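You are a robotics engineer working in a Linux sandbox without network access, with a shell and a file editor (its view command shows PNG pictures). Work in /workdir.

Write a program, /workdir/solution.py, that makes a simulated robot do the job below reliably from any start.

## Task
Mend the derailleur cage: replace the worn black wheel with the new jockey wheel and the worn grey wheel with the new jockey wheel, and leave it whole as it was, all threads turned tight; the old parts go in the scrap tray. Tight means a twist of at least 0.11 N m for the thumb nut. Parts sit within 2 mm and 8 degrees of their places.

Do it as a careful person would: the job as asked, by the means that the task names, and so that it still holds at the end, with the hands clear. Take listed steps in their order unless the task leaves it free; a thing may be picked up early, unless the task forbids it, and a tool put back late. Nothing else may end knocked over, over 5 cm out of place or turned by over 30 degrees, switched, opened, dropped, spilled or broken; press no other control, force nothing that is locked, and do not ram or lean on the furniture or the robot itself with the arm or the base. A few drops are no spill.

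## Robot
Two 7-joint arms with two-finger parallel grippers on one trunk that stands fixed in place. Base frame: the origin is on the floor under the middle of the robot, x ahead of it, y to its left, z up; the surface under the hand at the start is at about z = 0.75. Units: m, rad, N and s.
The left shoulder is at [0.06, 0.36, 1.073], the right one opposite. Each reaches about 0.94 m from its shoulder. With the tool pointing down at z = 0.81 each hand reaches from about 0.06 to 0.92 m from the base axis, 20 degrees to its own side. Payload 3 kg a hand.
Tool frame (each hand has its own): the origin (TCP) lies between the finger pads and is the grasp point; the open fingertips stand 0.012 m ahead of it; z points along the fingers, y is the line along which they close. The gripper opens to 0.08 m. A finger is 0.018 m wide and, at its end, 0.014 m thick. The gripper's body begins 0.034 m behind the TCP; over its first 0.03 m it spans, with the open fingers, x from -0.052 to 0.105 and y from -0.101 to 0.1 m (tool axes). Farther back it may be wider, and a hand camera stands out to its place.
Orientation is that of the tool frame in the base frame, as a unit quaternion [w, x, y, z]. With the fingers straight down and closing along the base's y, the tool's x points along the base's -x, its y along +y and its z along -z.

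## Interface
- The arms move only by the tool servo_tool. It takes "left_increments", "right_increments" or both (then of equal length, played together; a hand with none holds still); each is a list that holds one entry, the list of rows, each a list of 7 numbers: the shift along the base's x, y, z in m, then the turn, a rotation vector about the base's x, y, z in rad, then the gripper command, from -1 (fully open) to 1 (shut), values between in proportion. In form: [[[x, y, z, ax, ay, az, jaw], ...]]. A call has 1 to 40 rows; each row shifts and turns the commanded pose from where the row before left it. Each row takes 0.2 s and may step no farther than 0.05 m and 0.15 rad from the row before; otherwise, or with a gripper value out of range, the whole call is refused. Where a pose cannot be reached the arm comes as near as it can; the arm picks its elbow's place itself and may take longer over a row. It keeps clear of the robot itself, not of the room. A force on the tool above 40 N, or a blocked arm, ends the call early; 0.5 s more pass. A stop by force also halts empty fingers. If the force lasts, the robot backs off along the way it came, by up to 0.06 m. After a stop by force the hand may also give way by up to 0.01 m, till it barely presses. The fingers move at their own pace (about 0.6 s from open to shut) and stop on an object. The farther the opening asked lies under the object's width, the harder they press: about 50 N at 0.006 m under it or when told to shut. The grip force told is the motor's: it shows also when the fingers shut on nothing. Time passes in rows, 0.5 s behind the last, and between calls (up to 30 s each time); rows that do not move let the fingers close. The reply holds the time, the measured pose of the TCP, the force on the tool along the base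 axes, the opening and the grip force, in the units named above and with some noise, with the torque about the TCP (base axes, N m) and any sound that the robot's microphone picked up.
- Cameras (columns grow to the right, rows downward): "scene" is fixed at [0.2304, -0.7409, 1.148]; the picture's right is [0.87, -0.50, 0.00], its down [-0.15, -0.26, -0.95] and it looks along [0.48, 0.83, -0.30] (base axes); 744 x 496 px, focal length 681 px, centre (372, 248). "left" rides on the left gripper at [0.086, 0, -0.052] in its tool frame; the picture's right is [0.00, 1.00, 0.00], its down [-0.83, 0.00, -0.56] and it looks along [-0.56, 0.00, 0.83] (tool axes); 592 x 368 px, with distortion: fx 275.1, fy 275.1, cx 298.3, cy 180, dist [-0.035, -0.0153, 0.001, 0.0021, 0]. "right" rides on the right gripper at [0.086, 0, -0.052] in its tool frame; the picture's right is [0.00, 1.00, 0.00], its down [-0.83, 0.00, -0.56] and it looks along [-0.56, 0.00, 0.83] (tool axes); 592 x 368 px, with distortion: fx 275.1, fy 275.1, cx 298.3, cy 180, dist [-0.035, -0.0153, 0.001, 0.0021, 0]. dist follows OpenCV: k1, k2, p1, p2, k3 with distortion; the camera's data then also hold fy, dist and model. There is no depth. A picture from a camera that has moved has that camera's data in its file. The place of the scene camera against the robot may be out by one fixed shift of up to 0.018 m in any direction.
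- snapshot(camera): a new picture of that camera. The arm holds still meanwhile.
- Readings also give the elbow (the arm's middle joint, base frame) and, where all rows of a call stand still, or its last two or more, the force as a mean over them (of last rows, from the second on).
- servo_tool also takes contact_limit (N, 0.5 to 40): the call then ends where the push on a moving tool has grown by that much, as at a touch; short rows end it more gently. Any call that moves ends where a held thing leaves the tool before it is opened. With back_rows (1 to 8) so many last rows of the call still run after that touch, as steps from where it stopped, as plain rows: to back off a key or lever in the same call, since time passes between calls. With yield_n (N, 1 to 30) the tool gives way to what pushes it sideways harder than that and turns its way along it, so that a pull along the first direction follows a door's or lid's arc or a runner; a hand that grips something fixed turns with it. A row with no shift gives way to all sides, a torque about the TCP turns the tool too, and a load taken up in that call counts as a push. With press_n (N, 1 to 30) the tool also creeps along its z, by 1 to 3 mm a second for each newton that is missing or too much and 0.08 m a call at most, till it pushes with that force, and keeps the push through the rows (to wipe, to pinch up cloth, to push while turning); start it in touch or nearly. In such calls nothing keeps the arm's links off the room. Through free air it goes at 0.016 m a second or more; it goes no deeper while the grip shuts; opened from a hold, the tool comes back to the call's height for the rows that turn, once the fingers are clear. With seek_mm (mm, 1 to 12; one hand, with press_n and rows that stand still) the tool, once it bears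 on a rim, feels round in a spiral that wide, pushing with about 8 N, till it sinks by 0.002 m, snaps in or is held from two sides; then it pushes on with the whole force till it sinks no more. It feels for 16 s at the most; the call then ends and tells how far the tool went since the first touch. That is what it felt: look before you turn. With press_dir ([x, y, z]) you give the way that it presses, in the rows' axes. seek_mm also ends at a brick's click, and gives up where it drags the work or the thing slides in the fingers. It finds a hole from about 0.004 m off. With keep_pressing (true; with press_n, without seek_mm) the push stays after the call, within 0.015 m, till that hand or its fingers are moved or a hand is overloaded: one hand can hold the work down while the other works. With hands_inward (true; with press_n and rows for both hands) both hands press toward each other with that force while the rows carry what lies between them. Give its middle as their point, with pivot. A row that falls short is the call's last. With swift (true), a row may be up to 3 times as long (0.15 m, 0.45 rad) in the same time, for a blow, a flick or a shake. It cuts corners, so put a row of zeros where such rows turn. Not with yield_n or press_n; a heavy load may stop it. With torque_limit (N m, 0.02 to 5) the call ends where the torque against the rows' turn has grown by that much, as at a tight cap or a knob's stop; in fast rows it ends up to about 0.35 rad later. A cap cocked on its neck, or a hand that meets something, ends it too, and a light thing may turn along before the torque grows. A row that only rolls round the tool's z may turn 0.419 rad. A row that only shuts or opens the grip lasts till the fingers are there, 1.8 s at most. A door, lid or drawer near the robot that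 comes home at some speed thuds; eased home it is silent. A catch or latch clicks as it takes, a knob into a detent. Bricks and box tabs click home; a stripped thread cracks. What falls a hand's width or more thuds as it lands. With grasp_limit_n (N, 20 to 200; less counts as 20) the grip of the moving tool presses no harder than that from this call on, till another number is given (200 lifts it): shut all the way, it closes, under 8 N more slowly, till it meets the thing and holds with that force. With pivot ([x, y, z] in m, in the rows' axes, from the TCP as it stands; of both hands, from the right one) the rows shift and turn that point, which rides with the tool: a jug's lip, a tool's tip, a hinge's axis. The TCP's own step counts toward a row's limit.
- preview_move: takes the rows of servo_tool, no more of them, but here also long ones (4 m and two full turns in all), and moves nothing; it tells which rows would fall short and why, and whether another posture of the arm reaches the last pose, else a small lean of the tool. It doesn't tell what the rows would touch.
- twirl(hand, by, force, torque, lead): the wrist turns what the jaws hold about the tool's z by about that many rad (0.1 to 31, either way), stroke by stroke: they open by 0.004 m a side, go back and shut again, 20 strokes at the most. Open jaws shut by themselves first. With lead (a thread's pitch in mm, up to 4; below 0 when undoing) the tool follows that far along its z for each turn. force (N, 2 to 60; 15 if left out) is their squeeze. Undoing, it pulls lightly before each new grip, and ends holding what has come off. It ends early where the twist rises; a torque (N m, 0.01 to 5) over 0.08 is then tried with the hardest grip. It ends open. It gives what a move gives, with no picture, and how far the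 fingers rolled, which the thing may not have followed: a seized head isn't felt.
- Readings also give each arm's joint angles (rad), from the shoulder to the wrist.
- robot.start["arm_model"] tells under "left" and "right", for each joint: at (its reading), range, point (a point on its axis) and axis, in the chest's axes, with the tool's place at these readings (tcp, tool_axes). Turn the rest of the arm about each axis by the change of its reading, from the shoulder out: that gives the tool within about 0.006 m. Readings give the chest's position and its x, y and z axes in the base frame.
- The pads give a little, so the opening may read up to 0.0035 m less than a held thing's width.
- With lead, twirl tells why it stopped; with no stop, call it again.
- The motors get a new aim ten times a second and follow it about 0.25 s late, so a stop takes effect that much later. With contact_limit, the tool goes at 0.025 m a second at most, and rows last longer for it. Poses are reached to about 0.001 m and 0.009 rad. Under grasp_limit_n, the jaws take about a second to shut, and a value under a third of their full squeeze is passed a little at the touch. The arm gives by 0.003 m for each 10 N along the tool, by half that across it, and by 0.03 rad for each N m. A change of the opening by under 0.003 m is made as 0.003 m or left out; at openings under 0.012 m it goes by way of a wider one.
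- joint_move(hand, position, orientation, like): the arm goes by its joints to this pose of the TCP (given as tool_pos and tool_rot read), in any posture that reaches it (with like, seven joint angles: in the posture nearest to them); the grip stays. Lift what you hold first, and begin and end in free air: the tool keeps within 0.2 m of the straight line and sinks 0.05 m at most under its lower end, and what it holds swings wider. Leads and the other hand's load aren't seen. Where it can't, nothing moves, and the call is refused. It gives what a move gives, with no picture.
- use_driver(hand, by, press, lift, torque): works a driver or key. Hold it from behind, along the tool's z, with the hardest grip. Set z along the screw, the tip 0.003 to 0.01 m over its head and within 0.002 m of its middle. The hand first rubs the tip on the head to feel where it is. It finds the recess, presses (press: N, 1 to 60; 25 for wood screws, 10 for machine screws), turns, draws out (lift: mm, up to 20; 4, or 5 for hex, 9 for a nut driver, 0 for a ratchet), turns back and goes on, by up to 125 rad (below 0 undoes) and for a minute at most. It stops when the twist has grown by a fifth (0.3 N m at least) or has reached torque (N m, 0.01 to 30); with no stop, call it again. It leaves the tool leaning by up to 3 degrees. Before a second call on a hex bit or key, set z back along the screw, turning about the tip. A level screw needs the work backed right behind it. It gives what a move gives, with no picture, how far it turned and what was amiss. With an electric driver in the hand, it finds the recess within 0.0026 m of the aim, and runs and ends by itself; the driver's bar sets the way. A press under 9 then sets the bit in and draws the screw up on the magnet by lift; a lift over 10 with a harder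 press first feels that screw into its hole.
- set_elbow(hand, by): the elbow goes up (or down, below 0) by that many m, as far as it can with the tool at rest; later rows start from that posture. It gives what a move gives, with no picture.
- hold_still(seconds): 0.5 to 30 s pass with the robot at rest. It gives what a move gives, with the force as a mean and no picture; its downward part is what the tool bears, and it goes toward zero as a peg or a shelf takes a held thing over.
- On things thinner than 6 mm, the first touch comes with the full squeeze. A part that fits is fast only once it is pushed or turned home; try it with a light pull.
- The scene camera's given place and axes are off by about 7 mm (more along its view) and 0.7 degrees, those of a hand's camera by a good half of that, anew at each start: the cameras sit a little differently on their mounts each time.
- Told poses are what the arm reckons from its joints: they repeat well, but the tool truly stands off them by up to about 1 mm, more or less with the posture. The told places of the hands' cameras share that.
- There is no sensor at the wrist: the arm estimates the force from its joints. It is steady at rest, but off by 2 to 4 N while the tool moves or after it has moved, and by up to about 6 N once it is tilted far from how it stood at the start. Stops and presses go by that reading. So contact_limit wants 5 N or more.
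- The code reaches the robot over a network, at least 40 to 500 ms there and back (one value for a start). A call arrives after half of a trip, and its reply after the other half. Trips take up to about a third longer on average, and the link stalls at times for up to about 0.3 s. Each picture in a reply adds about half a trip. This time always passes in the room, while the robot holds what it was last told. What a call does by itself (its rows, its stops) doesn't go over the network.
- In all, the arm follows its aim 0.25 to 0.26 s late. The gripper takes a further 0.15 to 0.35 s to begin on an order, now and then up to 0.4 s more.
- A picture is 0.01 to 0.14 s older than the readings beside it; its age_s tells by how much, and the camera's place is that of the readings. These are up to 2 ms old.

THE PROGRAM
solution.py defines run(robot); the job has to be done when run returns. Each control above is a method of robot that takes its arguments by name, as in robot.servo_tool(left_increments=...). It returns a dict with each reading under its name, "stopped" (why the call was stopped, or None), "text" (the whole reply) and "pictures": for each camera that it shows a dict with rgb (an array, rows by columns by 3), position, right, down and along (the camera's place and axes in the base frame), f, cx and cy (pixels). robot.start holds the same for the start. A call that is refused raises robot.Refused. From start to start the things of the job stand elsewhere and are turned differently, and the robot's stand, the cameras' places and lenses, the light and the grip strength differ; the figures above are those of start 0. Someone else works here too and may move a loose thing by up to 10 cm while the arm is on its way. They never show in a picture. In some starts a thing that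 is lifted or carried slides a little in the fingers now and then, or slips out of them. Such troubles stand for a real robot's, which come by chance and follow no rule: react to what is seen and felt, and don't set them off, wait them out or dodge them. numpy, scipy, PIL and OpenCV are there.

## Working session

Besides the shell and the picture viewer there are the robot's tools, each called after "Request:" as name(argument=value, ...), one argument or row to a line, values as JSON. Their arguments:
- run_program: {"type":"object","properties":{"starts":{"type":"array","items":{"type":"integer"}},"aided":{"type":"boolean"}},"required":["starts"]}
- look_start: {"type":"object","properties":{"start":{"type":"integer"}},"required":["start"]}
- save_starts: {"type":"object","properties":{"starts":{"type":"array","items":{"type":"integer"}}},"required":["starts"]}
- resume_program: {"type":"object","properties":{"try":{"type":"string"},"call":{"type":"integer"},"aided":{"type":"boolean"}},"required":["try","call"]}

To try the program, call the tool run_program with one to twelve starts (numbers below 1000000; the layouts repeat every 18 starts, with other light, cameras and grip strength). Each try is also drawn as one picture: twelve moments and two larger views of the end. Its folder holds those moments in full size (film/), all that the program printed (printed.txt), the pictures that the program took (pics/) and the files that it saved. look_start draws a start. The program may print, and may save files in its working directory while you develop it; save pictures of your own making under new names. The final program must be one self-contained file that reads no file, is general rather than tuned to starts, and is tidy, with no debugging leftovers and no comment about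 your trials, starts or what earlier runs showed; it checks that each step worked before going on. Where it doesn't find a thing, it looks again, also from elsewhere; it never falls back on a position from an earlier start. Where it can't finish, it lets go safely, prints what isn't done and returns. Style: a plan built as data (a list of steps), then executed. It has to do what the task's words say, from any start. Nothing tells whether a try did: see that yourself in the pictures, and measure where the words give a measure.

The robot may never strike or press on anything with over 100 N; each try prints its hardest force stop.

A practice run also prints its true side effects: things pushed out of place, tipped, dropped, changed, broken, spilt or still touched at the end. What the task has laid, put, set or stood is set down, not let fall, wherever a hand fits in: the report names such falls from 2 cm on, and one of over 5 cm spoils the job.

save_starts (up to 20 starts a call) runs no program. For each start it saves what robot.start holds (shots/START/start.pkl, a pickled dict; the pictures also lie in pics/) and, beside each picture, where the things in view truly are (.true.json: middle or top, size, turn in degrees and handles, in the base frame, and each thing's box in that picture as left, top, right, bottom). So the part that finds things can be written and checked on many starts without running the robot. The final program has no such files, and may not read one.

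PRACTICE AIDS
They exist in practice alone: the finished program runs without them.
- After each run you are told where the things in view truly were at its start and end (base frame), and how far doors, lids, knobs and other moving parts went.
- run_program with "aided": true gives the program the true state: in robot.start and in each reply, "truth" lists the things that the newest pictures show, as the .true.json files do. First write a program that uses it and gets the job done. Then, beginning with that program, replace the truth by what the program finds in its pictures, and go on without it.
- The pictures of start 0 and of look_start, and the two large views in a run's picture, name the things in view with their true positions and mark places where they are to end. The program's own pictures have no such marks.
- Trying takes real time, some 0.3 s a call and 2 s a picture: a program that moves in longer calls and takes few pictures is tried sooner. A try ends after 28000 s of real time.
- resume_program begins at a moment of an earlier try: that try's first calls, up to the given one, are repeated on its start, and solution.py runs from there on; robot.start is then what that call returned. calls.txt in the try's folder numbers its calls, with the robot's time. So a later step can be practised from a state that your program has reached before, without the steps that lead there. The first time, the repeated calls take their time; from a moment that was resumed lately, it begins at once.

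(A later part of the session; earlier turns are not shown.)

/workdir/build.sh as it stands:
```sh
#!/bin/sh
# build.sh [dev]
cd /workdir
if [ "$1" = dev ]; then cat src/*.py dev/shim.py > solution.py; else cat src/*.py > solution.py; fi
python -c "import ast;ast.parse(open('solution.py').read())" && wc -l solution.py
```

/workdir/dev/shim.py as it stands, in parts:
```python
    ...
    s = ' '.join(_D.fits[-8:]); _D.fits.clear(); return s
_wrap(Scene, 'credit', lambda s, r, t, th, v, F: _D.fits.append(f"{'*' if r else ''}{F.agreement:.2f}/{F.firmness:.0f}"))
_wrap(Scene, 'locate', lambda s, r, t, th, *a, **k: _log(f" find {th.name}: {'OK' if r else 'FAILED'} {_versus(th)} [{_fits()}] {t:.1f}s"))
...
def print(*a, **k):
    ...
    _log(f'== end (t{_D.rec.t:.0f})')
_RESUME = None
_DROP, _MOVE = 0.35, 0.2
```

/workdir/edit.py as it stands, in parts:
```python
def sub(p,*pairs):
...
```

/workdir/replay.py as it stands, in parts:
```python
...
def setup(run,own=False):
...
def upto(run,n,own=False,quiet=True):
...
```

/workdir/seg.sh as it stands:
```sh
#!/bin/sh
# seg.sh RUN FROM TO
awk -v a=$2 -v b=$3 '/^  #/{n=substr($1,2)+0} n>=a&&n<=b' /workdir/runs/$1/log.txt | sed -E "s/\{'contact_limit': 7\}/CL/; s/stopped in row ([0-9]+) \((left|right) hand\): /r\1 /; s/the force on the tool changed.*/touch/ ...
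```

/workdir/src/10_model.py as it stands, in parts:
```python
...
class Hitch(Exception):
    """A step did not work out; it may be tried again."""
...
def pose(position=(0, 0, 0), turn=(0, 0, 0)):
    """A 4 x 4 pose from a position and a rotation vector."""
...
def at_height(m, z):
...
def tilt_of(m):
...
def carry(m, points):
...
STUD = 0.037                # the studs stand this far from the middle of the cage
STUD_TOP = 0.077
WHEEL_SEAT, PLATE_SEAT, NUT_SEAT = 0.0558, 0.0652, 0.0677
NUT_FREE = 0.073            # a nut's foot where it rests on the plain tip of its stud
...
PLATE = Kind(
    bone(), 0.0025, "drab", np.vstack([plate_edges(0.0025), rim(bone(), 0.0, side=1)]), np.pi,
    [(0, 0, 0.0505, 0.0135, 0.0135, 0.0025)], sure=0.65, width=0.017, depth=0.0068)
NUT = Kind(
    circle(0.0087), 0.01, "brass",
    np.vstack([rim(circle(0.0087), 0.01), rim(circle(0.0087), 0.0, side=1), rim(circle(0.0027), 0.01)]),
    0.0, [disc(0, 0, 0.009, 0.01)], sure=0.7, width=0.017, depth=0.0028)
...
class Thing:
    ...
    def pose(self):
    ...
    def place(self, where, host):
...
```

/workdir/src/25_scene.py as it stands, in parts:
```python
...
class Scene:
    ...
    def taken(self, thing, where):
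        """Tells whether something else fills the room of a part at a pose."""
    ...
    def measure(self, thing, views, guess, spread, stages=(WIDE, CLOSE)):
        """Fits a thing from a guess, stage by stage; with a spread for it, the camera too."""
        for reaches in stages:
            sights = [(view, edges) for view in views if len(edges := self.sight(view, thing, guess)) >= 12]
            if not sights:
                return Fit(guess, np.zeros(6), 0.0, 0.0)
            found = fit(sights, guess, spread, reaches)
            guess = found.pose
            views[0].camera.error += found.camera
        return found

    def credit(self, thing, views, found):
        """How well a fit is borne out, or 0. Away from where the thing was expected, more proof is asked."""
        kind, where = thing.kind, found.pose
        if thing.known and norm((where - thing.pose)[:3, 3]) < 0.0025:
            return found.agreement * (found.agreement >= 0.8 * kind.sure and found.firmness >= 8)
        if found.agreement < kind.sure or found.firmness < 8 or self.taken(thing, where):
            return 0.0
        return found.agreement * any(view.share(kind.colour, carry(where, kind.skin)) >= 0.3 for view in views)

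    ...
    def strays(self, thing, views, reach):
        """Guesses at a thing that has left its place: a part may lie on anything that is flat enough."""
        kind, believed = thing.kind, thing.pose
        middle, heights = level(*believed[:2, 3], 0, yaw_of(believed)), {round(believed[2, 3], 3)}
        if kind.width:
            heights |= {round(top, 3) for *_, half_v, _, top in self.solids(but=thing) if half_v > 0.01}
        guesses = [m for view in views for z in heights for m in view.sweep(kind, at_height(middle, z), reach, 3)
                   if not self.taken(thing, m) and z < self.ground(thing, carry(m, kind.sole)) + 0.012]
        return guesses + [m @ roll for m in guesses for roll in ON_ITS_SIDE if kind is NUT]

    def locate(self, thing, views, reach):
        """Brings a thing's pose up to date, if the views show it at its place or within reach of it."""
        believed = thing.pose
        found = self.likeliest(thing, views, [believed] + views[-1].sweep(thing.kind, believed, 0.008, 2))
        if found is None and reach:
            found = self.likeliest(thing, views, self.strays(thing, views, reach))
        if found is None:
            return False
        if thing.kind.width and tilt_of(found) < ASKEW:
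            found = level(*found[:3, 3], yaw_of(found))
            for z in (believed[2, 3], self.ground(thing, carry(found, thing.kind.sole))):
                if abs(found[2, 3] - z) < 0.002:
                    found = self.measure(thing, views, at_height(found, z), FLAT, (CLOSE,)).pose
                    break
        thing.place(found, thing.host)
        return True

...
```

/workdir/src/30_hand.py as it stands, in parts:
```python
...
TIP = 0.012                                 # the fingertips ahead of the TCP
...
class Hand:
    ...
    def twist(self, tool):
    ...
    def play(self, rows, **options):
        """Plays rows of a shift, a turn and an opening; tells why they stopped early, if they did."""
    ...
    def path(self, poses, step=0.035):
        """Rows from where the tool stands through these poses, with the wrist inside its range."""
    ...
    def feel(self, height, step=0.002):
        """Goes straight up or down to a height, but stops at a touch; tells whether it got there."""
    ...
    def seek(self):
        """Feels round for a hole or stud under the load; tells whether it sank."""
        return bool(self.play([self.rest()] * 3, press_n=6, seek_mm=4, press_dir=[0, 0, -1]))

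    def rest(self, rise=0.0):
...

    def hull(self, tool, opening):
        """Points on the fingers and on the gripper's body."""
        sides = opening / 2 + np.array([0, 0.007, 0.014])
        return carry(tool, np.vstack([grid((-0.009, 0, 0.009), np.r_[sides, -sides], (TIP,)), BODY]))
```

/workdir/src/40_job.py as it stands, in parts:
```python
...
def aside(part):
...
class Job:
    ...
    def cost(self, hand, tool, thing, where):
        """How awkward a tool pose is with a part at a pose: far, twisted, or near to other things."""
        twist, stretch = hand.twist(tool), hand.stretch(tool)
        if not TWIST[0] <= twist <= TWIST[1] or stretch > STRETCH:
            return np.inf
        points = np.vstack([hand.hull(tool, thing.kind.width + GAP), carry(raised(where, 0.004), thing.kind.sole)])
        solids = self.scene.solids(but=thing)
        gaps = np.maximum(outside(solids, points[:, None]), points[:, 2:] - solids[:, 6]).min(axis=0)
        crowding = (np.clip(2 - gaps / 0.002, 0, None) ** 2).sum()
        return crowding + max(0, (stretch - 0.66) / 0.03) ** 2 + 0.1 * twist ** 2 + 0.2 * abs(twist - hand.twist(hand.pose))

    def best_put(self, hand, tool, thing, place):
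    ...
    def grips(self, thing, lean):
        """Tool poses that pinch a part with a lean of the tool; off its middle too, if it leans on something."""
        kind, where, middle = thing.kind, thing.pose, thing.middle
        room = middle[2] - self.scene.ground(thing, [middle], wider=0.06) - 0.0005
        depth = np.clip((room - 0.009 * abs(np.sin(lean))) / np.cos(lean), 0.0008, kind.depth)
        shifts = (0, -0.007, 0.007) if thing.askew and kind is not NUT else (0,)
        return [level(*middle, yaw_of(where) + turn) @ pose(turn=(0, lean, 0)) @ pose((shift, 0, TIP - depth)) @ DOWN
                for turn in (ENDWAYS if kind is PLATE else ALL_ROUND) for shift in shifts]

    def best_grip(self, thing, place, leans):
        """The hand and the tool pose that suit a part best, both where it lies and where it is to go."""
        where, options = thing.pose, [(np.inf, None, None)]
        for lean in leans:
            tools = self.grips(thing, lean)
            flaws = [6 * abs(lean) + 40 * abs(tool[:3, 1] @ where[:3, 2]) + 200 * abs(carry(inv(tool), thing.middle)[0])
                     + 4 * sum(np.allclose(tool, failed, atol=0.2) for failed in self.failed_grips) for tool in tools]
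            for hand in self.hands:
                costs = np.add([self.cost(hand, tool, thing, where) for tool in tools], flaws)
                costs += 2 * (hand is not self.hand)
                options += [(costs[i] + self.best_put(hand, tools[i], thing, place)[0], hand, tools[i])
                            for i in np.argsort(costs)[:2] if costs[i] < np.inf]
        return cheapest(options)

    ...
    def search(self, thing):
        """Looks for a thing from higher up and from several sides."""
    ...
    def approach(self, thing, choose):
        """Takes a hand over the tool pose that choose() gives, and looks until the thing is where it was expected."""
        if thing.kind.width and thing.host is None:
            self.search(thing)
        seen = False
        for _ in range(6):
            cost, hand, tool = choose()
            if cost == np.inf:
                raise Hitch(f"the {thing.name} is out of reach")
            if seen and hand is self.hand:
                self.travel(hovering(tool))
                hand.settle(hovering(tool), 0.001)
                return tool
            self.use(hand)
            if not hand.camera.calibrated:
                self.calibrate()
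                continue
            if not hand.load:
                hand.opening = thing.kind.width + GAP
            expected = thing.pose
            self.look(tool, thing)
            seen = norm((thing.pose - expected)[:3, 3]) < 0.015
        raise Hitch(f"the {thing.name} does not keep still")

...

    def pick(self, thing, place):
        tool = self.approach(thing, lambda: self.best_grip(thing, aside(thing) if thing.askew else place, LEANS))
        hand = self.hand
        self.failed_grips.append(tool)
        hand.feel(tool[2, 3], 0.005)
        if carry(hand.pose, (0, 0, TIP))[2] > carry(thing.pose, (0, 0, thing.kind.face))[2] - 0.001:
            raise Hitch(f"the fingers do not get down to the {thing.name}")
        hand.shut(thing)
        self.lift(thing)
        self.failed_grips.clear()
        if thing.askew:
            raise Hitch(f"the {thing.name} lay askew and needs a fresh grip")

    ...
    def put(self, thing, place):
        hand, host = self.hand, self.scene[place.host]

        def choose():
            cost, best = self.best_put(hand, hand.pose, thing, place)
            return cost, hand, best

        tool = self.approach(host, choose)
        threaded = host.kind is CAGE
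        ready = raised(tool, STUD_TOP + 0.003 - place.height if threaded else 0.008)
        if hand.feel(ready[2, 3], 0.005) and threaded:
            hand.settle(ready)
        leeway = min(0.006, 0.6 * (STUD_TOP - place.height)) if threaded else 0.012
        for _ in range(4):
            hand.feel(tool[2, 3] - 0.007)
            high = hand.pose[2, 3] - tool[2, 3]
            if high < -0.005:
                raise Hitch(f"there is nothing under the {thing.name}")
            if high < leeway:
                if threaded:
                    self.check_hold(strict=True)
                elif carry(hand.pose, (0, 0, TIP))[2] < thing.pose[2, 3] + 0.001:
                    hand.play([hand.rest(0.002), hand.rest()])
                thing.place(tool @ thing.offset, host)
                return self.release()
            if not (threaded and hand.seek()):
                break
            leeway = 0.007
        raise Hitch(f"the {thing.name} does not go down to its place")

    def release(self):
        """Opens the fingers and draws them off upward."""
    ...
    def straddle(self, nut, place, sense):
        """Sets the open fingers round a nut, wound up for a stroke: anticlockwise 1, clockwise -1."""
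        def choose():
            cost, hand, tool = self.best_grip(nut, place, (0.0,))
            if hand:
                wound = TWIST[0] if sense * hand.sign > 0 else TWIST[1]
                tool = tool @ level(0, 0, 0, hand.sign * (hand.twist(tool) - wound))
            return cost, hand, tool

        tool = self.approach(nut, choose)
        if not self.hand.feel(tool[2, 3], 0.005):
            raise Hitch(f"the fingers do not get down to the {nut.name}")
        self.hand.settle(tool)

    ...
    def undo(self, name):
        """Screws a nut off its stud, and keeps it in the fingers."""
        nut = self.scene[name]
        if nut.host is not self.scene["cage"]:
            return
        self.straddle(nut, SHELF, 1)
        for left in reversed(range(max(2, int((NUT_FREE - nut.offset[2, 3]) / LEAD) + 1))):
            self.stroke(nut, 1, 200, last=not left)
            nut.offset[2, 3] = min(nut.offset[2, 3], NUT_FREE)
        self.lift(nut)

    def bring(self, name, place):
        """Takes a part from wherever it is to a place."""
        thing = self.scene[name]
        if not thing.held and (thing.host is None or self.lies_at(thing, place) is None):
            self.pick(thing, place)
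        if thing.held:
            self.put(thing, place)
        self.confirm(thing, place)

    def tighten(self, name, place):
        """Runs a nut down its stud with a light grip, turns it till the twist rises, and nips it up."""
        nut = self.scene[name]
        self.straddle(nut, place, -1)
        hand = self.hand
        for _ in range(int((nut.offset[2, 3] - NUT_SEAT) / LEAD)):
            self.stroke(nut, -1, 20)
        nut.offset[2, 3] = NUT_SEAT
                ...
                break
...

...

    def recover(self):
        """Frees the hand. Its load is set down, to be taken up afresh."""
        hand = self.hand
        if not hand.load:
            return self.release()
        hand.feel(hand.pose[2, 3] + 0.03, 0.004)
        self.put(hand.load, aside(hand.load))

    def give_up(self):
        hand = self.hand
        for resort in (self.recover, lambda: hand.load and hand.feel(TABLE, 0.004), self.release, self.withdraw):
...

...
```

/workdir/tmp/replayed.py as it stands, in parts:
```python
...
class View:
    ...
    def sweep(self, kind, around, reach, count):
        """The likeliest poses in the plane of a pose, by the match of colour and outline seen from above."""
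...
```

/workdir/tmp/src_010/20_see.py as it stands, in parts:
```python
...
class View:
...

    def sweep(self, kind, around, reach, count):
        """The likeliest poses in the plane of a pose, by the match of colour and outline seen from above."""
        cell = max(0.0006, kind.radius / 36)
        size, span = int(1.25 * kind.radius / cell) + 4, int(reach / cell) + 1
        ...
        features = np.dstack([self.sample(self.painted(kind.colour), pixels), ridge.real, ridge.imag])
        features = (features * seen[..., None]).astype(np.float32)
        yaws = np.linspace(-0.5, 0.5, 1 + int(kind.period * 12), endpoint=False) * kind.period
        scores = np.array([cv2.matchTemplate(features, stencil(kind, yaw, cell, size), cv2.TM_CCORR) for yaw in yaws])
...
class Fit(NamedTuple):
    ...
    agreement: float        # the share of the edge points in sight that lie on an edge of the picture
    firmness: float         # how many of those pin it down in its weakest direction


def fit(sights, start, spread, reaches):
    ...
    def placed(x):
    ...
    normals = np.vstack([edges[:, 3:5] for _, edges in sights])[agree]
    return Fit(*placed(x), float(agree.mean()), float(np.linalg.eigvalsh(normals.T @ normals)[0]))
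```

```bash
cd /workdir && cat show.py replay.py; sh seg.sh 011_start50 225 250 260 | grep -v ' l [0-9]*r '; ls runs/011_start50/pics | tail -3
```

```text
"""show.py RUN [own]: draws every find of a recorded try to tmp/f/RUN_CALL_NAME.png, and pickles scenes+views."""
import replay,sys,cv2,numpy as np,os,copy
os.makedirs('tmp/f',exist_ok=True)
def draw(G,v,e,m,scale=1.25):
    im=cv2.resize((255*(v.picture['rgb'][...,::-1]/255.)**.7).astype(np.uint8),None,fx=scale,fy=scale,interpolation=cv2.INTER_CUBIC)
    k=cv2.resize(v.clear,im.shape[1::-1],interpolation=0)==0; im[k,0]=np.minimum(im[k,0].astype(int)+50,255)
    if len(e):
        q,n,c=v.match(e,m,2); uv=v.project(G['carry'](m,e[:,:3])); r=np.abs(((uv-q)*n).sum(1))
        for p,rr,cc in zip(uv,r,c): cv2.circle(im,tuple(np.round((p+.5)*scale-.5).astype(int)),1,(255,0,0) if cc<.3 else (0,255,0) if rr<1 else (0,0,255),-1)
    return im
if __name__=='__main__':
    run=sys.argv[1]; G,dead,past=replay.setup(run,len(sys.argv)>2); D=G['_D']; D.log=open('tmp/replay.txt','w')
    def after(s,r,t,th,views,*a):
        if th.known:
            ims=[draw(G,v,s.sight(v,th,th.pose),th.pose) for v in views[-3:]]
            cv2.imwrite(f"tmp/f/{run[:3]}_{run.split('start')[1]}_{D.rec.n:03d}_{th.name.replace(' ','_')}{'' if r else '_FAIL'}.png",np.hstack(ims))
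    G['_wrap'](G['Scene'],'locate',after)
    G['_wrap'](G['Scene'],'check_hold',lambda s,r,t,h,v:after(s,1,0,h.load,[v]))
    D.rec=G['_Rec'](dead,past,False)
    try: G['_run'](D.rec)
    except SystemExit as e: print(e)
"""replay.py RUN [own]: replays a recorded try through the current sources (or its own solution.py)."""
import sys,glob
def setup(run,own=False):
    G={}
    src=open(f'/workdir/runs/{run}/solution.py').read() if own else ''.join(open(f).read() for f in sorted(glob.glob('/workdir/src/*.py')))+open('/workdir/dev/shim.py').read()
    open('/workdir/tmp/replayed.py','w').write(src)
    G['__name__']='__main__'; exec(compile(src,'/workdir/tmp/replayed.py','exec'),G)
    class Dead:
        class Refused(Exception): pass
        def __getattr__(s,n): raise SystemExit('end of record')
    past=G['_load'](f'/workdir/runs/{run}/calls.pkl')
    return G,Dead(),past
def upto(run,n,own=False,quiet=True):
    G,dead,past=setup(run,own)
    if quiet: G['_D'].log=open('/dev/null','w')
    G['_D'].rec=G['_Rec'](dead,past[:n+1],False)
    try: G['_run'](G['_D'].rec)
    except SystemExit as e: print('stopped:',e,G['_D'].rec.n)
    G['_D'].log=sys.stdout
    return G,G['_D'].job,past
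if __name__=='__main__':
    upto(sys.argv[1],10**6,len(sys.argv)>2,False)
!! Trying to scrap the worn grey wheel: the worn grey wheel has left the fingers.
 #229 snap left
 #231 snap left
 find worn grey wheel: FAILED [0.6157 0.0471 0.75 ] yaw-0.0 tilt0.0 ERR[ 11.7 -14.8 0.7] dyaw-4.4 (168.0 tilt180) [0.57/114 0.57/114 0.56/110 0.56/110 0.29/48 0.29/48 0.26/36 0.26/36] 10.5s
 #233 snap left
 #235 snap left
 find worn grey wheel: FAILED [0.6157 0.0471 0.75 ] yaw-0.0 tilt0.0 ERR[ 11.7 -14.8 0.7] dyaw-4.4 (168.0 tilt180) [0.49/96 0.49/96 0.48/91 0.48/91 0.23/45 0.23/45 0.22/38 0.22/38] 9.5s
 #237 snap left
 #239 snap left
 find worn grey wheel: FAILED [0.6157 0.0471 0.75 ] yaw-0.0 tilt0.0 ERR[ 11.7 -14.8 0.7] dyaw-4.4 (168.0 tilt180) [0.34/36 0.34/36 0.31/30 0.31/30 0.39/70 0.39/70 0.29/29 0.29/29] 13.8s
 #241 snap left
 #243 snap left
 find worn grey wheel: FAILED [0.6157 0.0471 0.75 ] yaw-0.0 tilt0.0 ERR[ 11.7 -14.8 0.7] dyaw-4.4 (168.0 tilt180) [0.17/4 0.17/4 0.58/117 0.58/117 0.23/4 0.23/4 0.32/61 0.32/61] 26.0s
!! Trying to scrap the worn grey wheel: the worn grey wheel is not to be seen.
 #247 snap left
 #249 snap left
 find worn grey wheel: OK [0.7253 0.1984 0.7648] yaw-10.6 tilt0.0 ERR[121.3 136.4 15.5] dyaw-15.0 (168.0 tilt180) [0.50/7 0.50/7 0.27/42 0.27/42 0.28/46 0.28/46 0.34/4 0.34/4] 9.5s
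 grip worn grey wheel: cost 111.1 left twist0.77 lean0.15 stretch0.626 at[0.7264 0.199 0.7777] 0.1s
449_left.png
451_left.json
451_left.png
```

```bash
cd /workdir && cat > t19.py <<'E'
import replay,sys,cv2,numpy as np
G,dead,past=replay.setup(sys.argv[1])
ims=[]
for n in map(int,sys.argv[2:]):
    r=G['_unstrip'](past[n][2]); p=list(r['pictures'].values())[0]
    im=cv2.resize(p['rgb'][...,::-1],None,fx=1.3,fy=1.3,interpolation=cv2.INTER_CUBIC).copy(); cv2.putText(im,str(n),(5,20),0,.7,(0,0,255),2); ims.append(im)
    print(n,[(t['name'],t['centre'],t['tilt']) for t in r['truth'] if 'worn grey' in t['name']])
while len(ims)%2: ims.append(ims[0]*0)
cv2.imwrite('tmp/v.png',np.vstack([np.hstack(ims[i:i+2]) for i in range(0,len(ims),2)]))
E
python t19.py 011_start50 229 231 233 235 && cp tmp/v.png tmp/v1.png && python t19.py 011_start44 230 232 266 268
```

```text
229 [('worn grey wheel', [0.604, 0.062, 0.754], 180)]
231 [('worn grey wheel', [0.604, 0.062, 0.754], 180)]
233 [('worn grey wheel', [0.604, 0.062, 0.754], 180)]
235 [('worn grey wheel', [0.604, 0.062, 0.754], 180)]
230 [('worn grey wheel', [0.646, -0.019, 0.789], 76)]
232 [('worn grey wheel', [0.646, -0.019, 0.789], 76)]
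266 [('worn grey wheel', [0.646, -0.019, 0.789], 76)]
268 [('worn grey wheel', [0.646, -0.019, 0.789], 76)]
```

View /workdir/tmp/v1.png

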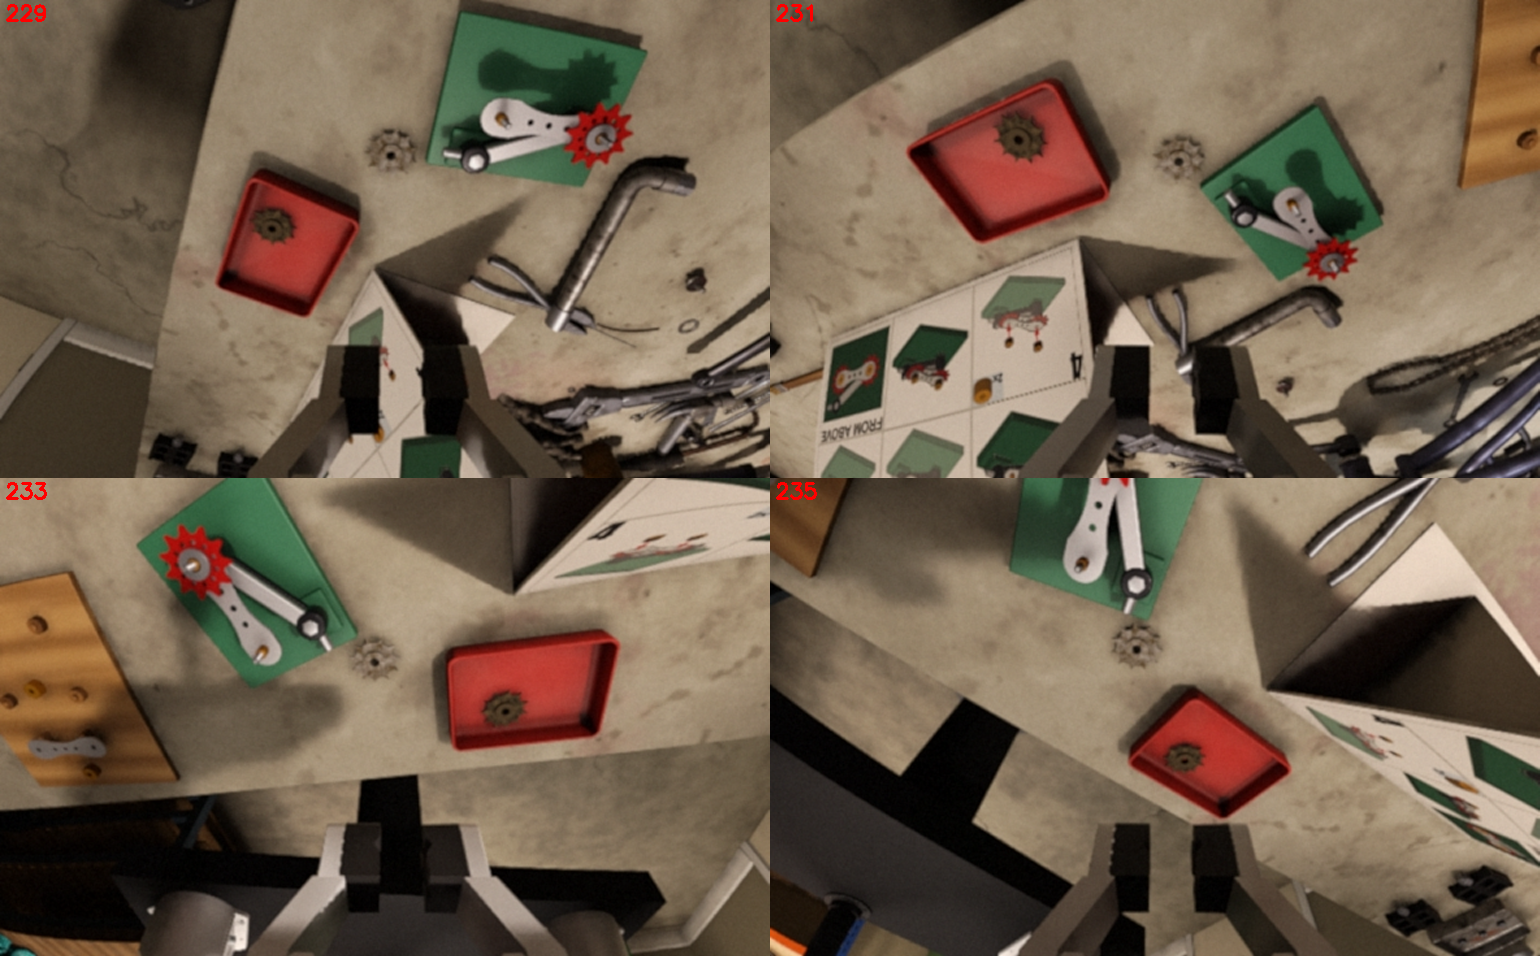

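View /workdir/tmp/v.png

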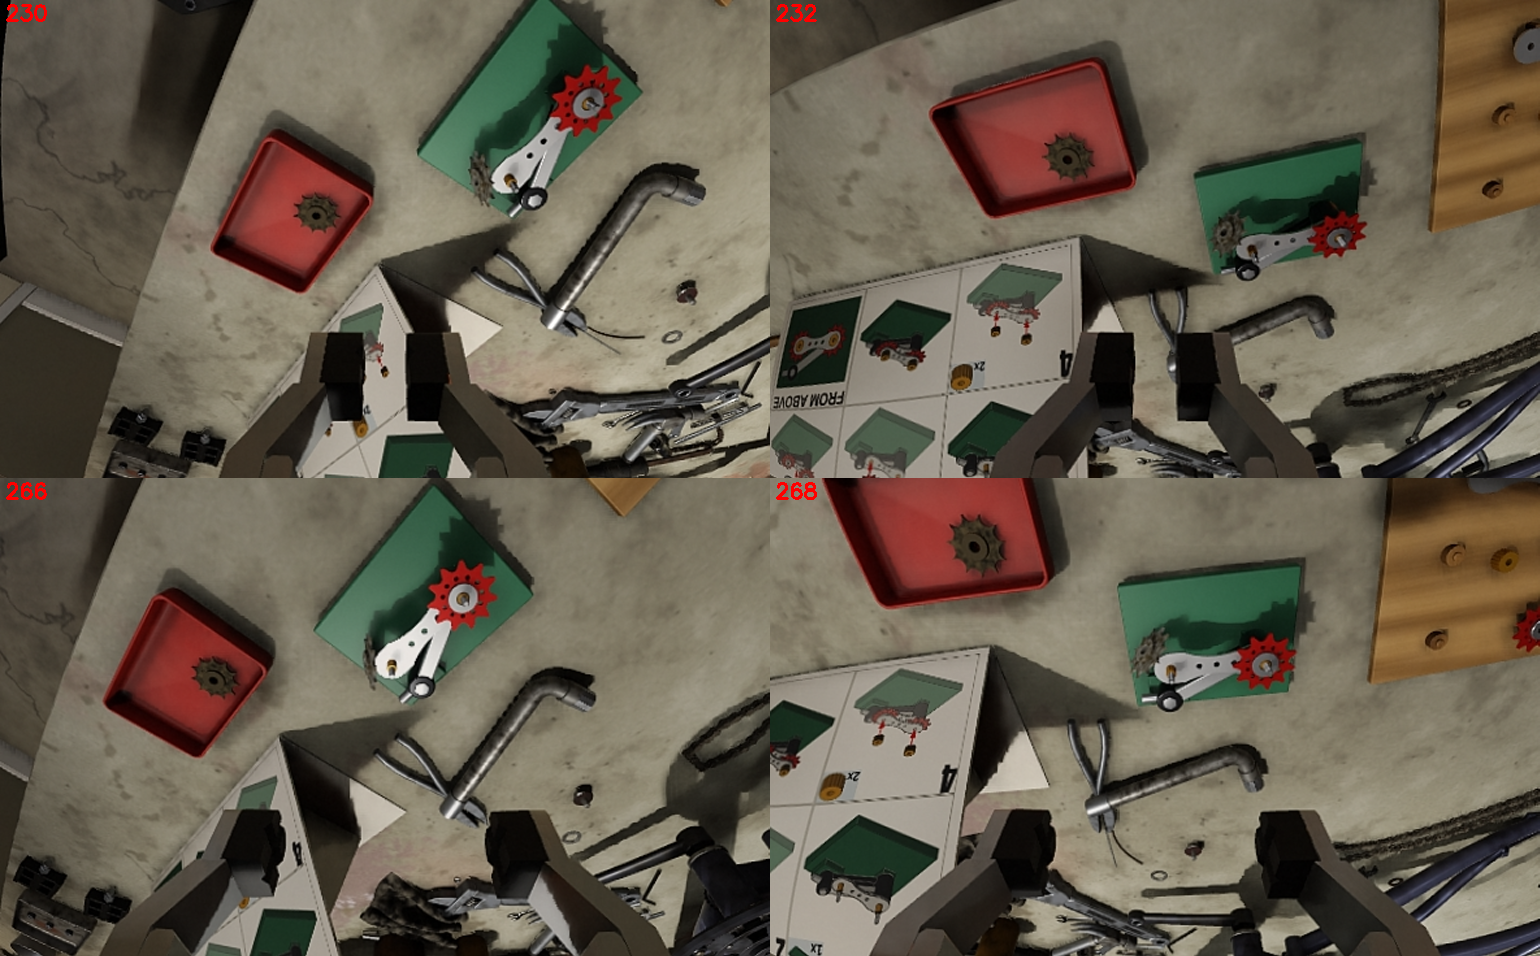

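```bash
cd /workdir && cat edit.py && cat > t20.py <<'E'
import replay,sys,cv2,numpy as np
G,job,past=replay.upto('011_start50',230,True)
D=G['_D']; hand=job.hand; S=job.scene; th=S['worn grey wheel']
def view(n):
    r=G['_unstrip'](past[n][2]); hand.link.reading=past[n-1][2]
    return hand.view(r['pictures']['left'])
for ns in ((229,231),(233,235),(237,239)):
    vs=[view(n) for n in ns]
    for v in vs:
        g=v.sweep(th.kind,G['level'](0.6157,0.0471,0.75),0.18,12)
        print([np.round(m[:2,3],3).tolist() for m in g])
    for yaw in np.radians([168,-168,12,-12]):
        f=S.measure(th,vs,G['level'](0.604,0.062,0.75,yaw),G['FREE'],(G['CLOSE'],)); print(f.pose[:3,3],f.agreement,f.firmness)
E
python t20.py
```

```text
def sub(p,*pairs):
    p='/workdir/'+p; s=open(p).read()
    for a,b in pairs:
        if isinstance(a,tuple):
            i=s.index(a[0]); j=s.index(a[1],i) if a[1] else len(s); s=s[:i]+b+s[j:]
        else:
            assert s.count(a)==1,(p,a,s.count(a)); s=s.replace(a,b)
    open(p,'w').write(s)
Trying to lay the first nut aside: the first nut has left the fingers.
Trying to scrap the worn grey wheel: the worn grey wheel has left the fingers.
stopped: end of record 231
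[[0.559, -0.076], [0.655, 0.148], [0.734, 0.198], [0.696, 0.17], [0.561, 0.162], [0.673, 0.132], [0.686, 0.158], [0.769, -0.112], [0.747, -0.098], [0.772, 0.176], [0.606, 0.09], [0.705, -0.126]]
[[0.561, -0.076], [0.663, 0.166], [0.709, 0.189], [0.745, 0.217], [0.696, 0.179], [0.775, 0.179], [0.687, 0.16], [0.666, 0.124], [0.793, -0.036], [0.658, -0.061], [0.665, -0.086], [0.605, 0.088]]
[0.6036 0.062  0.7479] 0.722488038277512 136.11990767559448
[0.6035 0.0621 0.7482] 0.7296650717703349 138.82028531707294
[0.6037 0.0621 0.748 ] 0.7081339712918661 132.91358940028218
[0.604  0.062  0.7484] 0.4569377990430622 84.50142252091477
[[0.558, -0.075], [0.612, 0.17], [0.638, 0.125], [0.687, 0.217], [0.731, 0.12], [0.627, 0.181], [0.669, 0.181], [0.651, 0.143], [0.73, 0.227], [0.644, 0.191], [0.664, 0.156], [0.754, -0.12]]
[[0.558, -0.076], [0.622, 0.15], [0.664, 0.159], [0.645, 0.114], [0.635, 0.162], [0.597, 0.221], [0.505, -0.129], [0.726, 0.114], [0.498, -0.096], [0.652, 0.169], [0.503, -0.113], [0.604, 0.063]]
[0.6036 0.0625 0.7487] 0.6985645933014354 129.99049097322205
[0.6035 0.0625 0.7486] 0.7009569377990431 128.63591449252718
[0.6036 0.0625 0.7487] 0.6961722488038278 128.50659111211084
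[0.6033 0.0613 0.7462] 0.4354066985645933 83.92503222937553
[[0.561, -0.075], [0.67, 0.177], [0.713, 0.202], [0.765, 0.189], [0.677, 0.133], [0.757, 0.135], [0.751, 0.226], [0.694, 0.17], [0.791, 0.207], [0.659, -0.044], [0.69, 0.188], [0.69, 0.152]]
[[0.561, -0.074], [0.658, 0.196], [0.759, 0.208], [0.671, 0.144], [0.509, -0.067], [0.774, 0.222], [0.672, 0.204], [0.689, 0.189], [0.765, -0.109], [0.513, -0.083], [0.75, 0.13], [0.654, 0.13]]
[0.6048 0.0624 0.7475] 0.5980861244019139 106.07348798116398
[0.6049 0.0623 0.7475] 0.6148325358851675 114.0079809647428
[0.605  0.0623 0.7472] 0.5956937799043063 108.89492110153581
[0.605  0.062  0.7474] 0.45933014354066987 75.33493880440118
```

```bash
cd /workdir && cat >> t20.py <<'E'
st=G['stencil']
for w in (0.0,0.15,0.3):
    G['stencil']=lambda *a: st(*a)*np.float32([w,1,1])*3
    print('w',w)
    for n in (229,231,233,235,237,239):
        g=view(n).sweep(th.kind,G['level'](0.6157,0.0471,0.75),0.18,12)
        print([i for i,m in enumerate(g) if np.hypot(m[0,3]-.604,m[1,3]-.062)<.004],end=' ')
    print()
E
python t20.py | tail -6
```

```text
w 0.0
[2] [2] [2] [0] [1] [] 
w 0.15
[2] [2] [7] [1] [3] [] 
w 0.3
[2] [4] [11] [2] [10] [] 
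```

```bash
cd /workdir && cp -r src tmp/src_011 && python - <<'E'
from edit import sub
sub('src/30_hand.py',
 ('''        return bool(self.play([self.rest()] * 3, press_n=6, seek_mm=4, press_dir=[0, 0, -1]))
''','''        height = self.pose[2, 3]
        found = self.play([self.rest()] * 3, press_n=6, seek_mm=4, press_dir=[0, 0, -1])
        return bool(found) or self.pose[2, 3] < height - 0.002
'''))
sub('dev/shim.py',('_RESUME = None',"_RESUME = ('/workdir/runs/011_start46/calls.pkl', 344)"))
E
./build.sh dev; grep -n "^ *34[0-9]" runs/011_start46/calls.txt | cut -c1-160; python - <<'E'
import sys; sys.path.insert(0,'/workdir')
import replay
G,dead,past=replay.setup('011_start46')
print(past[344][2]['text'][:900])
E
```

```text
1338 solution.py
340:340 782.1 s servo_tool
341:341 783.5 s servo_tool
342:342 785.5 s servo_tool
343:343 787.0 s servo_tool
344:344 804.7 s servo_tool
345:345 806.1 s servo_tool
346:346 809.2 s servo_tool
347:347 809.6 s snapshot
348:348 811.8 s servo_tool
349:349 812.3 s snapshot
time_s: 804.7
left_tool_pos: [0.6281, 0.1296, 0.8361]
left_tool_rot: [0.001, 0.584, 0.812, -0.001]
left_force: [1.6, 1.9, 5.8]
left_mean force: [-0.04, 0.44, 6.46]
left_wrist_torque: [-0.15, -0.07, 0.04]
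left_gripper_width: 0.016
left_finger_force: 45.4
left_joint angles: [0.401, 0.531, -0.017, 1.977, 0.019, 0.63, -0.876]
left_elbow: [0.273, 0.2709, 1.3039]
right_tool_pos: [0.3502, -0.4499, 1.1006]
right_tool_rot: [0.001, 0.151, 0.989, -0.001]
right_force: [-1.5, 2.2, 1.7]
right_mean force: [-1.28, 2.7, 1.31]
right_wrist_torque: [-0.26, -0.11, -0.03]
right_gripper_width: 0.08
right_finger_force: 0.0
right_joint angles: [-0.005, -0.848, -0.248, 2.705, -0.197, 1.272, 0.188]
right_elbow: [-0.124, -0.3791, 1.342]
left joints allow a turn about the tool's z of: [3.316, -3.491]
the left tool went since the first touch: [-0.0005, 0.0004, -0.0003]
chest position: [-0.0001, 0.0001, 1.0731]
chest 
```

Request:
resume_program(
  try="011_start46",
  call=344,
  aided=true,
)

```text
start 46: the program ran to its end; ended at 1170 s after 119 calls; force stops 0; side effects: none; picture: runs/012_start46/film.png
truly, at the start (base frame, m): rear derailleur middle [0.625, 0.093, 0.789], turned -96.0 degrees; new jockey wheel middle [0.652, 0.425, 0.771], turned -87.0 degrees; new jockey wheel middle [0.657, 0.333, 0.771], turned -87.0 degrees; cage plate middle [0.625, 0.093, 0.817], turned -96.0 degrees; thumb nut middle [0.629, 0.13, 0.823], turned -96.0 degrees; thumb nut middle [0.621, 0.056, 0.823], turned -96.0 degrees; worn black wheel middle [0.629, 0.129, 0.81], turned -96.0 degrees; worn grey wheel middle [0.621, 0.055, 0.81], turned -96.0 degrees; scrap tray top [0.605, -0.097, 0.754], turned -80.0 degrees; scrap tray middle [0.605, -0.097, 0.764], turned -80.0 degrees; jockey wheel board middle [0.569, 0.375, 0.76], turned -87.0 degrees; derailleur leaflet middle [0.851, -0.275, 0.883], turned -85.0 degrees
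truly, at the end (base frame, m): rear derailleur middle [0.624, 0.093, 0.789], turned -96.0 degrees; new jockey wheel middle [0.62, 0.056, 0.81], turned -113.0 degrees; new jockey wheel middle [0.628, 0.129, 0.81], turned -63.0 degrees; cage plate middle [0.624, 0.092, 0.817], turned -96.0 degrees; thumb nut middle [0.627, 0.13, 0.823], turned 121.0 degrees; thumb nut middle [0.62, 0.056, 0.823], turned 160.0 degrees; worn black wheel middle [0.622, -0.079, 0.758], turned -15.0 degrees; worn grey wheel middle [0.589, -0.119, 0.758], turned -64.0 degrees; scrap tray top [0.606, -0.098, 0.754], turned -80.0 degrees; jockey wheel board middle [0.569, 0.375, 0.76], turned -87.0 degrees
truly, parts that move: pliers handle turns from -6 (shut) to 32 (open) degrees: -0 at the start, -0 to -0 on the way, -0 at the end; ninth length of chain turns from -100 (shut) to 100 (open) degrees: -0 at the start, -0 to -0 on the way, -0 at the end; derailleur cage turns from 0 (shut) to 70 (open) degrees: -0 at the start, -0 to -0 on the way, -0 at the end; second length of chain turns from -100 (shut) to 100 (open) degrees: -0 at the start, -0 to -0 on the way, -0 at the end; third length of chain turns from -100 (shut) to 100 (open) degrees: -0 at the start, -0 to -0 on the way, -0 at the end; fourth length of chain turns from -100 (shut) to 100 (open) degrees: 0 at the start, 0 to 0 on the way, 0 at the end; fifth length of chain turns from -100 (shut) to 100 (open) degrees: -0 at the start, -0 to -0 on the way, -0 at the end; sixth length of chain turns from -100 (shut) to 100 (open) degrees: -0 at the start, -0 to -0 on the way, -0 at the end
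Trying to lay the second nut aside: the second nut has left the fingers.
Trying to scrap the worn grey wheel: the worn grey wheel has left the fingers.
Trying to put the plate back: the plate has left the fingers.
Trying to set the second nut on its stud: the second nut has left the fingers.
The cage is mended and the worn wheels are in the scrap tray.
```

```bash
cd /workdir; sh seg.sh 012_start46 344 358 200; tail -3 dev/shim.py; grep -n "def seek" -A6 src/30_hand.py
```

```text
 #344 t805 l 3r d[0. 0. 0.] SEEK -> [0.6281 0.1296 0.8361] yaw-1.25 tilt0.00 w0.0160 F[1.6 1.9 5.8] j[ 0.4 -0. -0.9]
 #345 t836 l 4r d[ 0. 0. -6.2] CL -> [0.6282 0.1294 0.8359] yaw-1.25 tilt0.01 w0.0160 F[3.4 0. 0.3] j[ 0.4 -0. -0.9] STOP r4 touch
 #346 snap left
 hold first nut: steady off[ 0.1 0.1 13.9] [0.6283 0.1295 0.822 ] yaw-128.7 tilt0.4 ERR[ 0.2 -0.5 -1. ] dyaw141.4 (131.0 tilt0) 0.5s
 #347 t839 l 1r d[0. 0. 0.] -> [0.626 0.1289 0.836 ] yaw-1.25 tilt0.00 w0.0281 F[0. 1.4 0.7] j[ 0.4 -0. -0.9]
 #348 t841 l 2r d[ 0. 0. 30.] -> [0.6263 0.129 0.866 ] yaw-1.25 tilt0.00 w0.0281 F[-1.7 0.2 0.2] j[ 0.4 -0. -0.9]
 #349 t842 l 2r d[ 3. 0.1 29.2] -> [0.6286 0.1294 0.8952] yaw-1.25 tilt0.00 w0.0281 F[-0.4 0.9 0.5] j[ 0.4 -0. -0.9]
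 #350 snap left
 #351 t845 l 5r d[-42.1 -14.3 30. ] -> [0.5868 0.1154 0.9252] yaw-1.25 tilt0.00 w0.0281 F[-0.3 0.3 -0.4] j[ 0.4 0. -0.8]
 #352 snap left
 find cage: OK [0.6244 0.0927 0.75 ] yaw-96.1 tilt0.0 ERR[ 0.4 -0.3] dyaw-0.1 (-96.0 tilt0) [*0.82/334 *0.82/333 *0.82/335 *0.81/332] 0.3s
 find first nut: OK [0.6281 0.13 0.823 ] yaw-128.8 tilt0.0 ERR[ 0.1 -0. -0. ] dyaw141.3 (131.0 tilt0) [*0.93/72 *0.93/72 *0.93/72 *0.93/72 0.43/29 0.43/29] 0.1s
== tighten the first nut (t845)
 grip first nut: cost 4.5 left twist-0.58 lean0.00 stretch0.526 at[0.6283 0.1294 0.8372] 0.0s
 #353 t851 l 23r d[-2. 25.5 0. ] a2.57 -> [0.5851 0.1411 0.925 ] yaw1.32 tilt0.00 w0.0281 F[1.6 0.9 0. ] j[ 0.7 -0.3 1.6]
 #354 snap left
 #355 t854 l 5r d[ 43.2 -11.7 -29.8] a-0.01 -> [0.6282 0.1292 0.8956] yaw1.31 tilt0.00 w0.0281 F[ 0.7 1.2 -0.5] j[ 0.7 -0.3 1.6]
 #356 snap left
 find cage: OK [0.6242 0.0925 0.75 ] yaw-96.1 tilt0.0 ERR[ 0.2 -0.5] dyaw-0.1 (-96.0 tilt0) [*0.90/266 *0.90/267 0.28/68 0.28/71] 0.3s
 find first nut: OK [0.6278 0.1293 0.823 ] yaw-134.8 tilt0.0 ERR[-0.2 -0.7 0. ] dyaw135.3 (131.0 tilt0) [*0.92/72 *0.92/72 *0.92/72 *0.92/72 0.33/21 0.33/21] 0.1s
 grip first nut: cost 5.3 left twist1.03 lean0.00 stretch0.526 at[0.6278 0.1293 0.8372] 0.0s
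 #357 t857 l 2r d[-0.4 0.1 -0.4] a0.01 -> [0.6282 0.1296 0.8946] yaw1.32 tilt0.00 w0.0281 F[0.4 0.6 0.3] j[ 0.7 -0.3 1.6]
 #358 t860 l 12r d[ 0. 0. -57.4] CL -> [0.6282 0.1292 0.8373] yaw1.32 tilt0.00 w0.0281 F[-0.9 1.7 -0.5] j[ 0.7 -0.3 1.5]
    _log(f'== end (t{_D.rec.t:.0f})')
_RESUME = ('/workdir/runs/011_start46/calls.pkl', 344)
_DROP, _MOVE = 0.35, 0.2
135:    def seek(self):
136-        """Feels round for a hole or stud under the load; tells whether it sank."""
137-        height = self.pose[2, 3]
138-        found = self.play([self.rest()] * 3, press_n=6, seek_mm=4, press_dir=[0, 0, -1])
139-        return bool(found) or self.pose[2, 3] < height - 0.002
140-
141-    def rest(self, rise=0.0):
```

```bash
cd /workdir && python - <<'E'
from edit import sub
sub('dev/shim.py',("_RESUME = ('/workdir/runs/011_start46/calls.pkl', 344)",'_RESUME = None'))
sub('src/20_see.py',
 ('''    def sweep(self, kind, around, reach, count):
        """The likeliest poses in the plane of a pose, by the match of colour and outline seen from above."""
''','''    def sweep(self, kind, around, reach, count, by_colour=True):
        """The likeliest poses in the plane of a pose, by the match of outline and colour seen from above."""
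'''),
 ('''        features = (features * seen[..., None]).astype(np.float32)
''','''        features = (features * seen[..., None] * ((1, 1, 1) if by_colour else (0, 3, 3))).astype(np.float32)
'''),
 ('''    firmness: float         # how many of those pin it down in its weakest direction
''','''    firmness: float         # how many of those pin it down in its weakest direction
    weakest: float          # the agreement of the view that agrees least
'''),
 ('''    return Fit(*placed(x), float(agree.mean()), float(np.linalg.eigvalsh(normals.T @ normals)[0]))
''','''    weakest = min(map(np.mean, np.split(agree, np.cumsum([len(edges) for _, edges in sights])[:-1])))
    return Fit(*placed(x), float(agree.mean()), float(np.linalg.eigvalsh(normals.T @ normals)[0]), weakest)
'''))
sub('src/25_scene.py',
 ('Fit(guess, np.zeros(6), 0.0, 0.0)','Fit(guess, np.zeros(6), 0.0, 0.0, 0.0)'),
 ('''        if found.agreement < kind.sure or found.firmness < 8 or self.taken(thing, where):
''','''        if found.agreement < kind.sure or found.weakest < 0.45 or found.firmness < 8 or self.taken(thing, where):
'''),
 ('''        guesses = [m for view in views for z in heights for m in view.sweep(kind, at_height(middle, z), reach, 3)
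''','''        guesses = [m for view in views for z in heights for by_colour in {True, kind.colour != "drab"}
                   for m in view.sweep(kind, at_height(middle, z), reach, 3, by_colour)
'''),
 ('if abs(found[2, 3] - z) < 0.002:','if abs(found[2, 3] - z) < 0.0026:'))
sub('src/40_job.py',
 ('''        return crowding + max(0, (stretch - 0.66) / 0.03) ** 2 + 0.1 * twist ** 2 + 0.2 * abs(twist - hand.twist(hand.pose))
''','''        strain = max(0, (stretch - 0.66) / 0.03) ** 2 + 0.1 * twist ** 2
        return crowding + strain + 0.2 * abs(twist - hand.twist(hand.pose))
'''),
 ('''off its middle too, if it leans on something."""''','''off its middle too, if it has fallen."""'''),
 ('''if thing.askew and kind is not NUT else (0,)''','''if (thing.askew or thing.host is None) and kind is not NUT else (0,)'''),
 ('''    def best_grip(self''','''    def flaw(self, tool, thing):
        """How poor a grip is: leaning, not square to the part, off its middle, or like one that has failed."""
        failures = sum(np.allclose(tool, failed, atol=0.2) for failed in self.failed_grips)
        return (6 * tilt_of(tool) + 40 * abs(tool[:3, 1] @ thing.pose[:3, 2])
                + 200 * abs(carry(inv(tool), thing.middle)[0]) + 4 * failures)

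    def best_grip(self'''),
 (('            flaws = [6','            for hand in self.hands:'),'''            flaws = [self.flaw(tool, thing) for tool in tools]
'''),
 ('''        if thing.kind.width and thing.host is None:
            self.search(thing)
        seen = False''','''        seen = False'''),
 ('''    def pick(self, thing, place):
''','''    def on_a_stud(self, part):
        u, v, z = (inv(self.scene["cage"].pose) @ part.pose)[:3, 3]
        off = np.hypot(abs(u) - (0 if part.kind is PLATE else STUD), v)
        return off < 0.005 and WHEEL_SEAT - 0.005 < z < STUD_TOP - 0.001

    def pick(self, thing, place):
        if thing.kind is NUT and self.on_a_stud(thing):
            return self.undo(thing.name)
'''),
 ('''        if carry(hand.pose, (0, 0, TIP))[2] > carry(thing.pose, (0, 0, thing.kind.face))[2] - 0.001:
''','''        if hand.lowest() > carry(thing.pose, (0, 0, thing.kind.face))[2] - 0.0005:
'''),
 ('''                elif carry(hand.pose, (0, 0, TIP))[2] < thing.pose[2, 3] + 0.001:''','''                elif hand.lowest() < thing.pose[2, 3] + 0.001:'''),
 ('''        tool = self.approach(nut, choose)
''','''        tool = self.approach(nut, choose)
        if not self.on_a_stud(nut):
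            raise Hitch(f"the {nut.name} is not on its stud")
'''),
 ('''        if nut.host is not self.scene["cage"]:
            return
''','''        if not self.on_a_stud(nut):
            return
        nut.place(nut.pose, self.scene["cage"])
'''),
 ('''        thing = self.scene[name]
        if not thing.held''','''        thing = self.scene[name]
        if thing.host is None:
            self.search(thing)
        if not thing.held'''),
 ('''        self.straddle(nut, place, -1)
''','''        if not self.on_a_stud(nut):
            self.bring(name, place._replace(height=NUT_FREE))
        self.straddle(nut, place, -1)
'''),
 (('    def recover(self):','    def give_up'),'''    def recover(self):
        """Frees the hand. Its load is set aside to be taken up afresh, or left on a stud where it sticks."""
        hand, load = self.hand, self.hand.load
        if load:
            if hand.feel(hand.pose[2, 3] + 0.03, 0.004) or not self.on_a_stud(load):
                return self.put(load, aside(load))
            load.place(load.pose, self.scene["cage"])
        self.release()

'''))
sub('src/30_hand.py',
 ('''    def hull(self''','''    def lowest(self):
        """The height of the fingertips' lowest point."""
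        return self.hull(self.pose, self.opening)[:, 2].min()

    def hull(self'''))
E
sed -i 's|{F.agreement:.2f}/{F.firmness:.0f}|{F.agreement:.2f}/{F.weakest:.2f}/{F.firmness:.0f}|' dev/shim.py
./build.sh dev; cat t12.py data.py | head -80; cat collect.py
```

```text
1364 solution.py
"""re-locates all collected cases with the current sources; prints the weak or wrong ones"""
from data import *
import collections
NAMES={CAGE:['rear derailleur'],BOARD:['jockey wheel board'],TRAY:['scrap tray'],NUT:['thumb nut'],PLATE:['cage plate'],NEW_WHEEL:['new jockey wheel'],WORN_WHEEL:['worn black wheel','worn grey wheel']}
HALF={NUT:.005,PLATE:.00125,NEW_WHEEL:.0047,WORN_WHEEL:.0047}
S=collections.defaultdict(list); fits=[]; cr=Scene.credit
def credit(s,t,v,F): r=cr(s,t,v,F); fits.append((r,F.agreement)); return r
Scene.credit=credit
for c,sc,vs in cases(sys.argv[1:]):
    th=sc[c['name']]; fits.clear(); ok=sc.locate(th,vs,0.15); ag=max(fits)[1]
    ts=[t for t in c['truth'] or [] if t['name'] in NAMES[th.kind] and 'centre' in t]; e=np.zeros(3)
    if ts:
        p=carry(th.pose,(0,0,HALF.get(th.kind,0))); e=min((p-t['centre'] for t in ts),key=norm)*1e3*(1,1,th.kind in HALF)
    if len(vs)>1: S[NAMES[th.kind][0]].append((ag,norm(e[:2])))
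    if not ok or norm(e)>1.6 and len(vs)>1 or ag<th.kind.sure+.05: print(c['run'],c['n'],th.name,ok,round(ag,2),np.round(e,1))
for k,v in S.items(): v=np.array(v); print(k,len(v),'agree',np.round(np.percentile(v[:,0],[0,10,50]),2),'err',np.round(np.percentile(v[:,1],[50,90,100]),1))
import pickle,glob,sys,time
src=''.join(open(f).read() for f in sorted(glob.glob('/workdir/src/*.py'))); open('/workdir/tmp/replayed.py','w').write(src); exec(compile(src,'/workdir/tmp/replayed.py','exec'))
np.set_printoptions(precision=4,suppress=True,linewidth=200)
class H: pose=np.eye(4)
def rebuild(c):
    sc=Scene(things_at_the_start())
    for n,(host,m) in c['before'].items():
        if m is not None: sc[n].place(m,H() if host=='hand' else host and sc[host])
    vs=[]
    for d in c['views']:
        cam=Camera.__new__(Camera); cam.white,cam.error=d['white'],d['error'].copy()
        v=View(d['picture'],cam,d['tool'],0.0); v.clear=d["clear"].astype(np.float32); vs.append(v)
    return sc,vs
def cases(runs,names=None):
    for run in runs:
        for c in pickle.load(open(f'/workdir/tmp/c_{run}.pkl','rb')):
            if not names or any(n in c['name'] for n in names): c['run']=run; yield (c,*rebuild(c))
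import replay,copy,sys
def collect(run,own=True,names=None):
    """(call, name, found, scene copy before, views) for each find of a try."""
    G,dead,past=replay.setup(run,own); D=G['_D']; D.log=open('/dev/null','w'); out=[]
    key='locate' if hasattr(G['Scene'],'locate') else 'find'; f=getattr(G['Scene'],key)
    def find(s,th,views,*a):
        before={n:(t.host.name if isinstance(t.host,G['Thing']) else None if t.host is None else 'hand',t.pose.copy() if t.known else None) for n,t in s.things.items()}
        r=f(s,th,views,*a)
        if not names or th.name in names: out.append(dict(n=D.rec.n,name=th.name,ok=r,before=before,after=th.pose.copy(),truth=D.rec.truth,
            views=[dict(picture=v.picture,tool=v.tool,error=v.camera.error.copy(),white=v.camera.white,clear=v.clear>0) for v in views]))
        return r
    setattr(G['Scene'],key,find); D.rec=G['_Rec'](dead,past,False)
    try: G['_run'](D.rec)
    except SystemExit as e: print(e)
    return out
if __name__=='__main__':
    import pickle
    for run in sys.argv[1:]: pickle.dump(collect(run),open(f'tmp/c_{run}.pkl','wb'))
```

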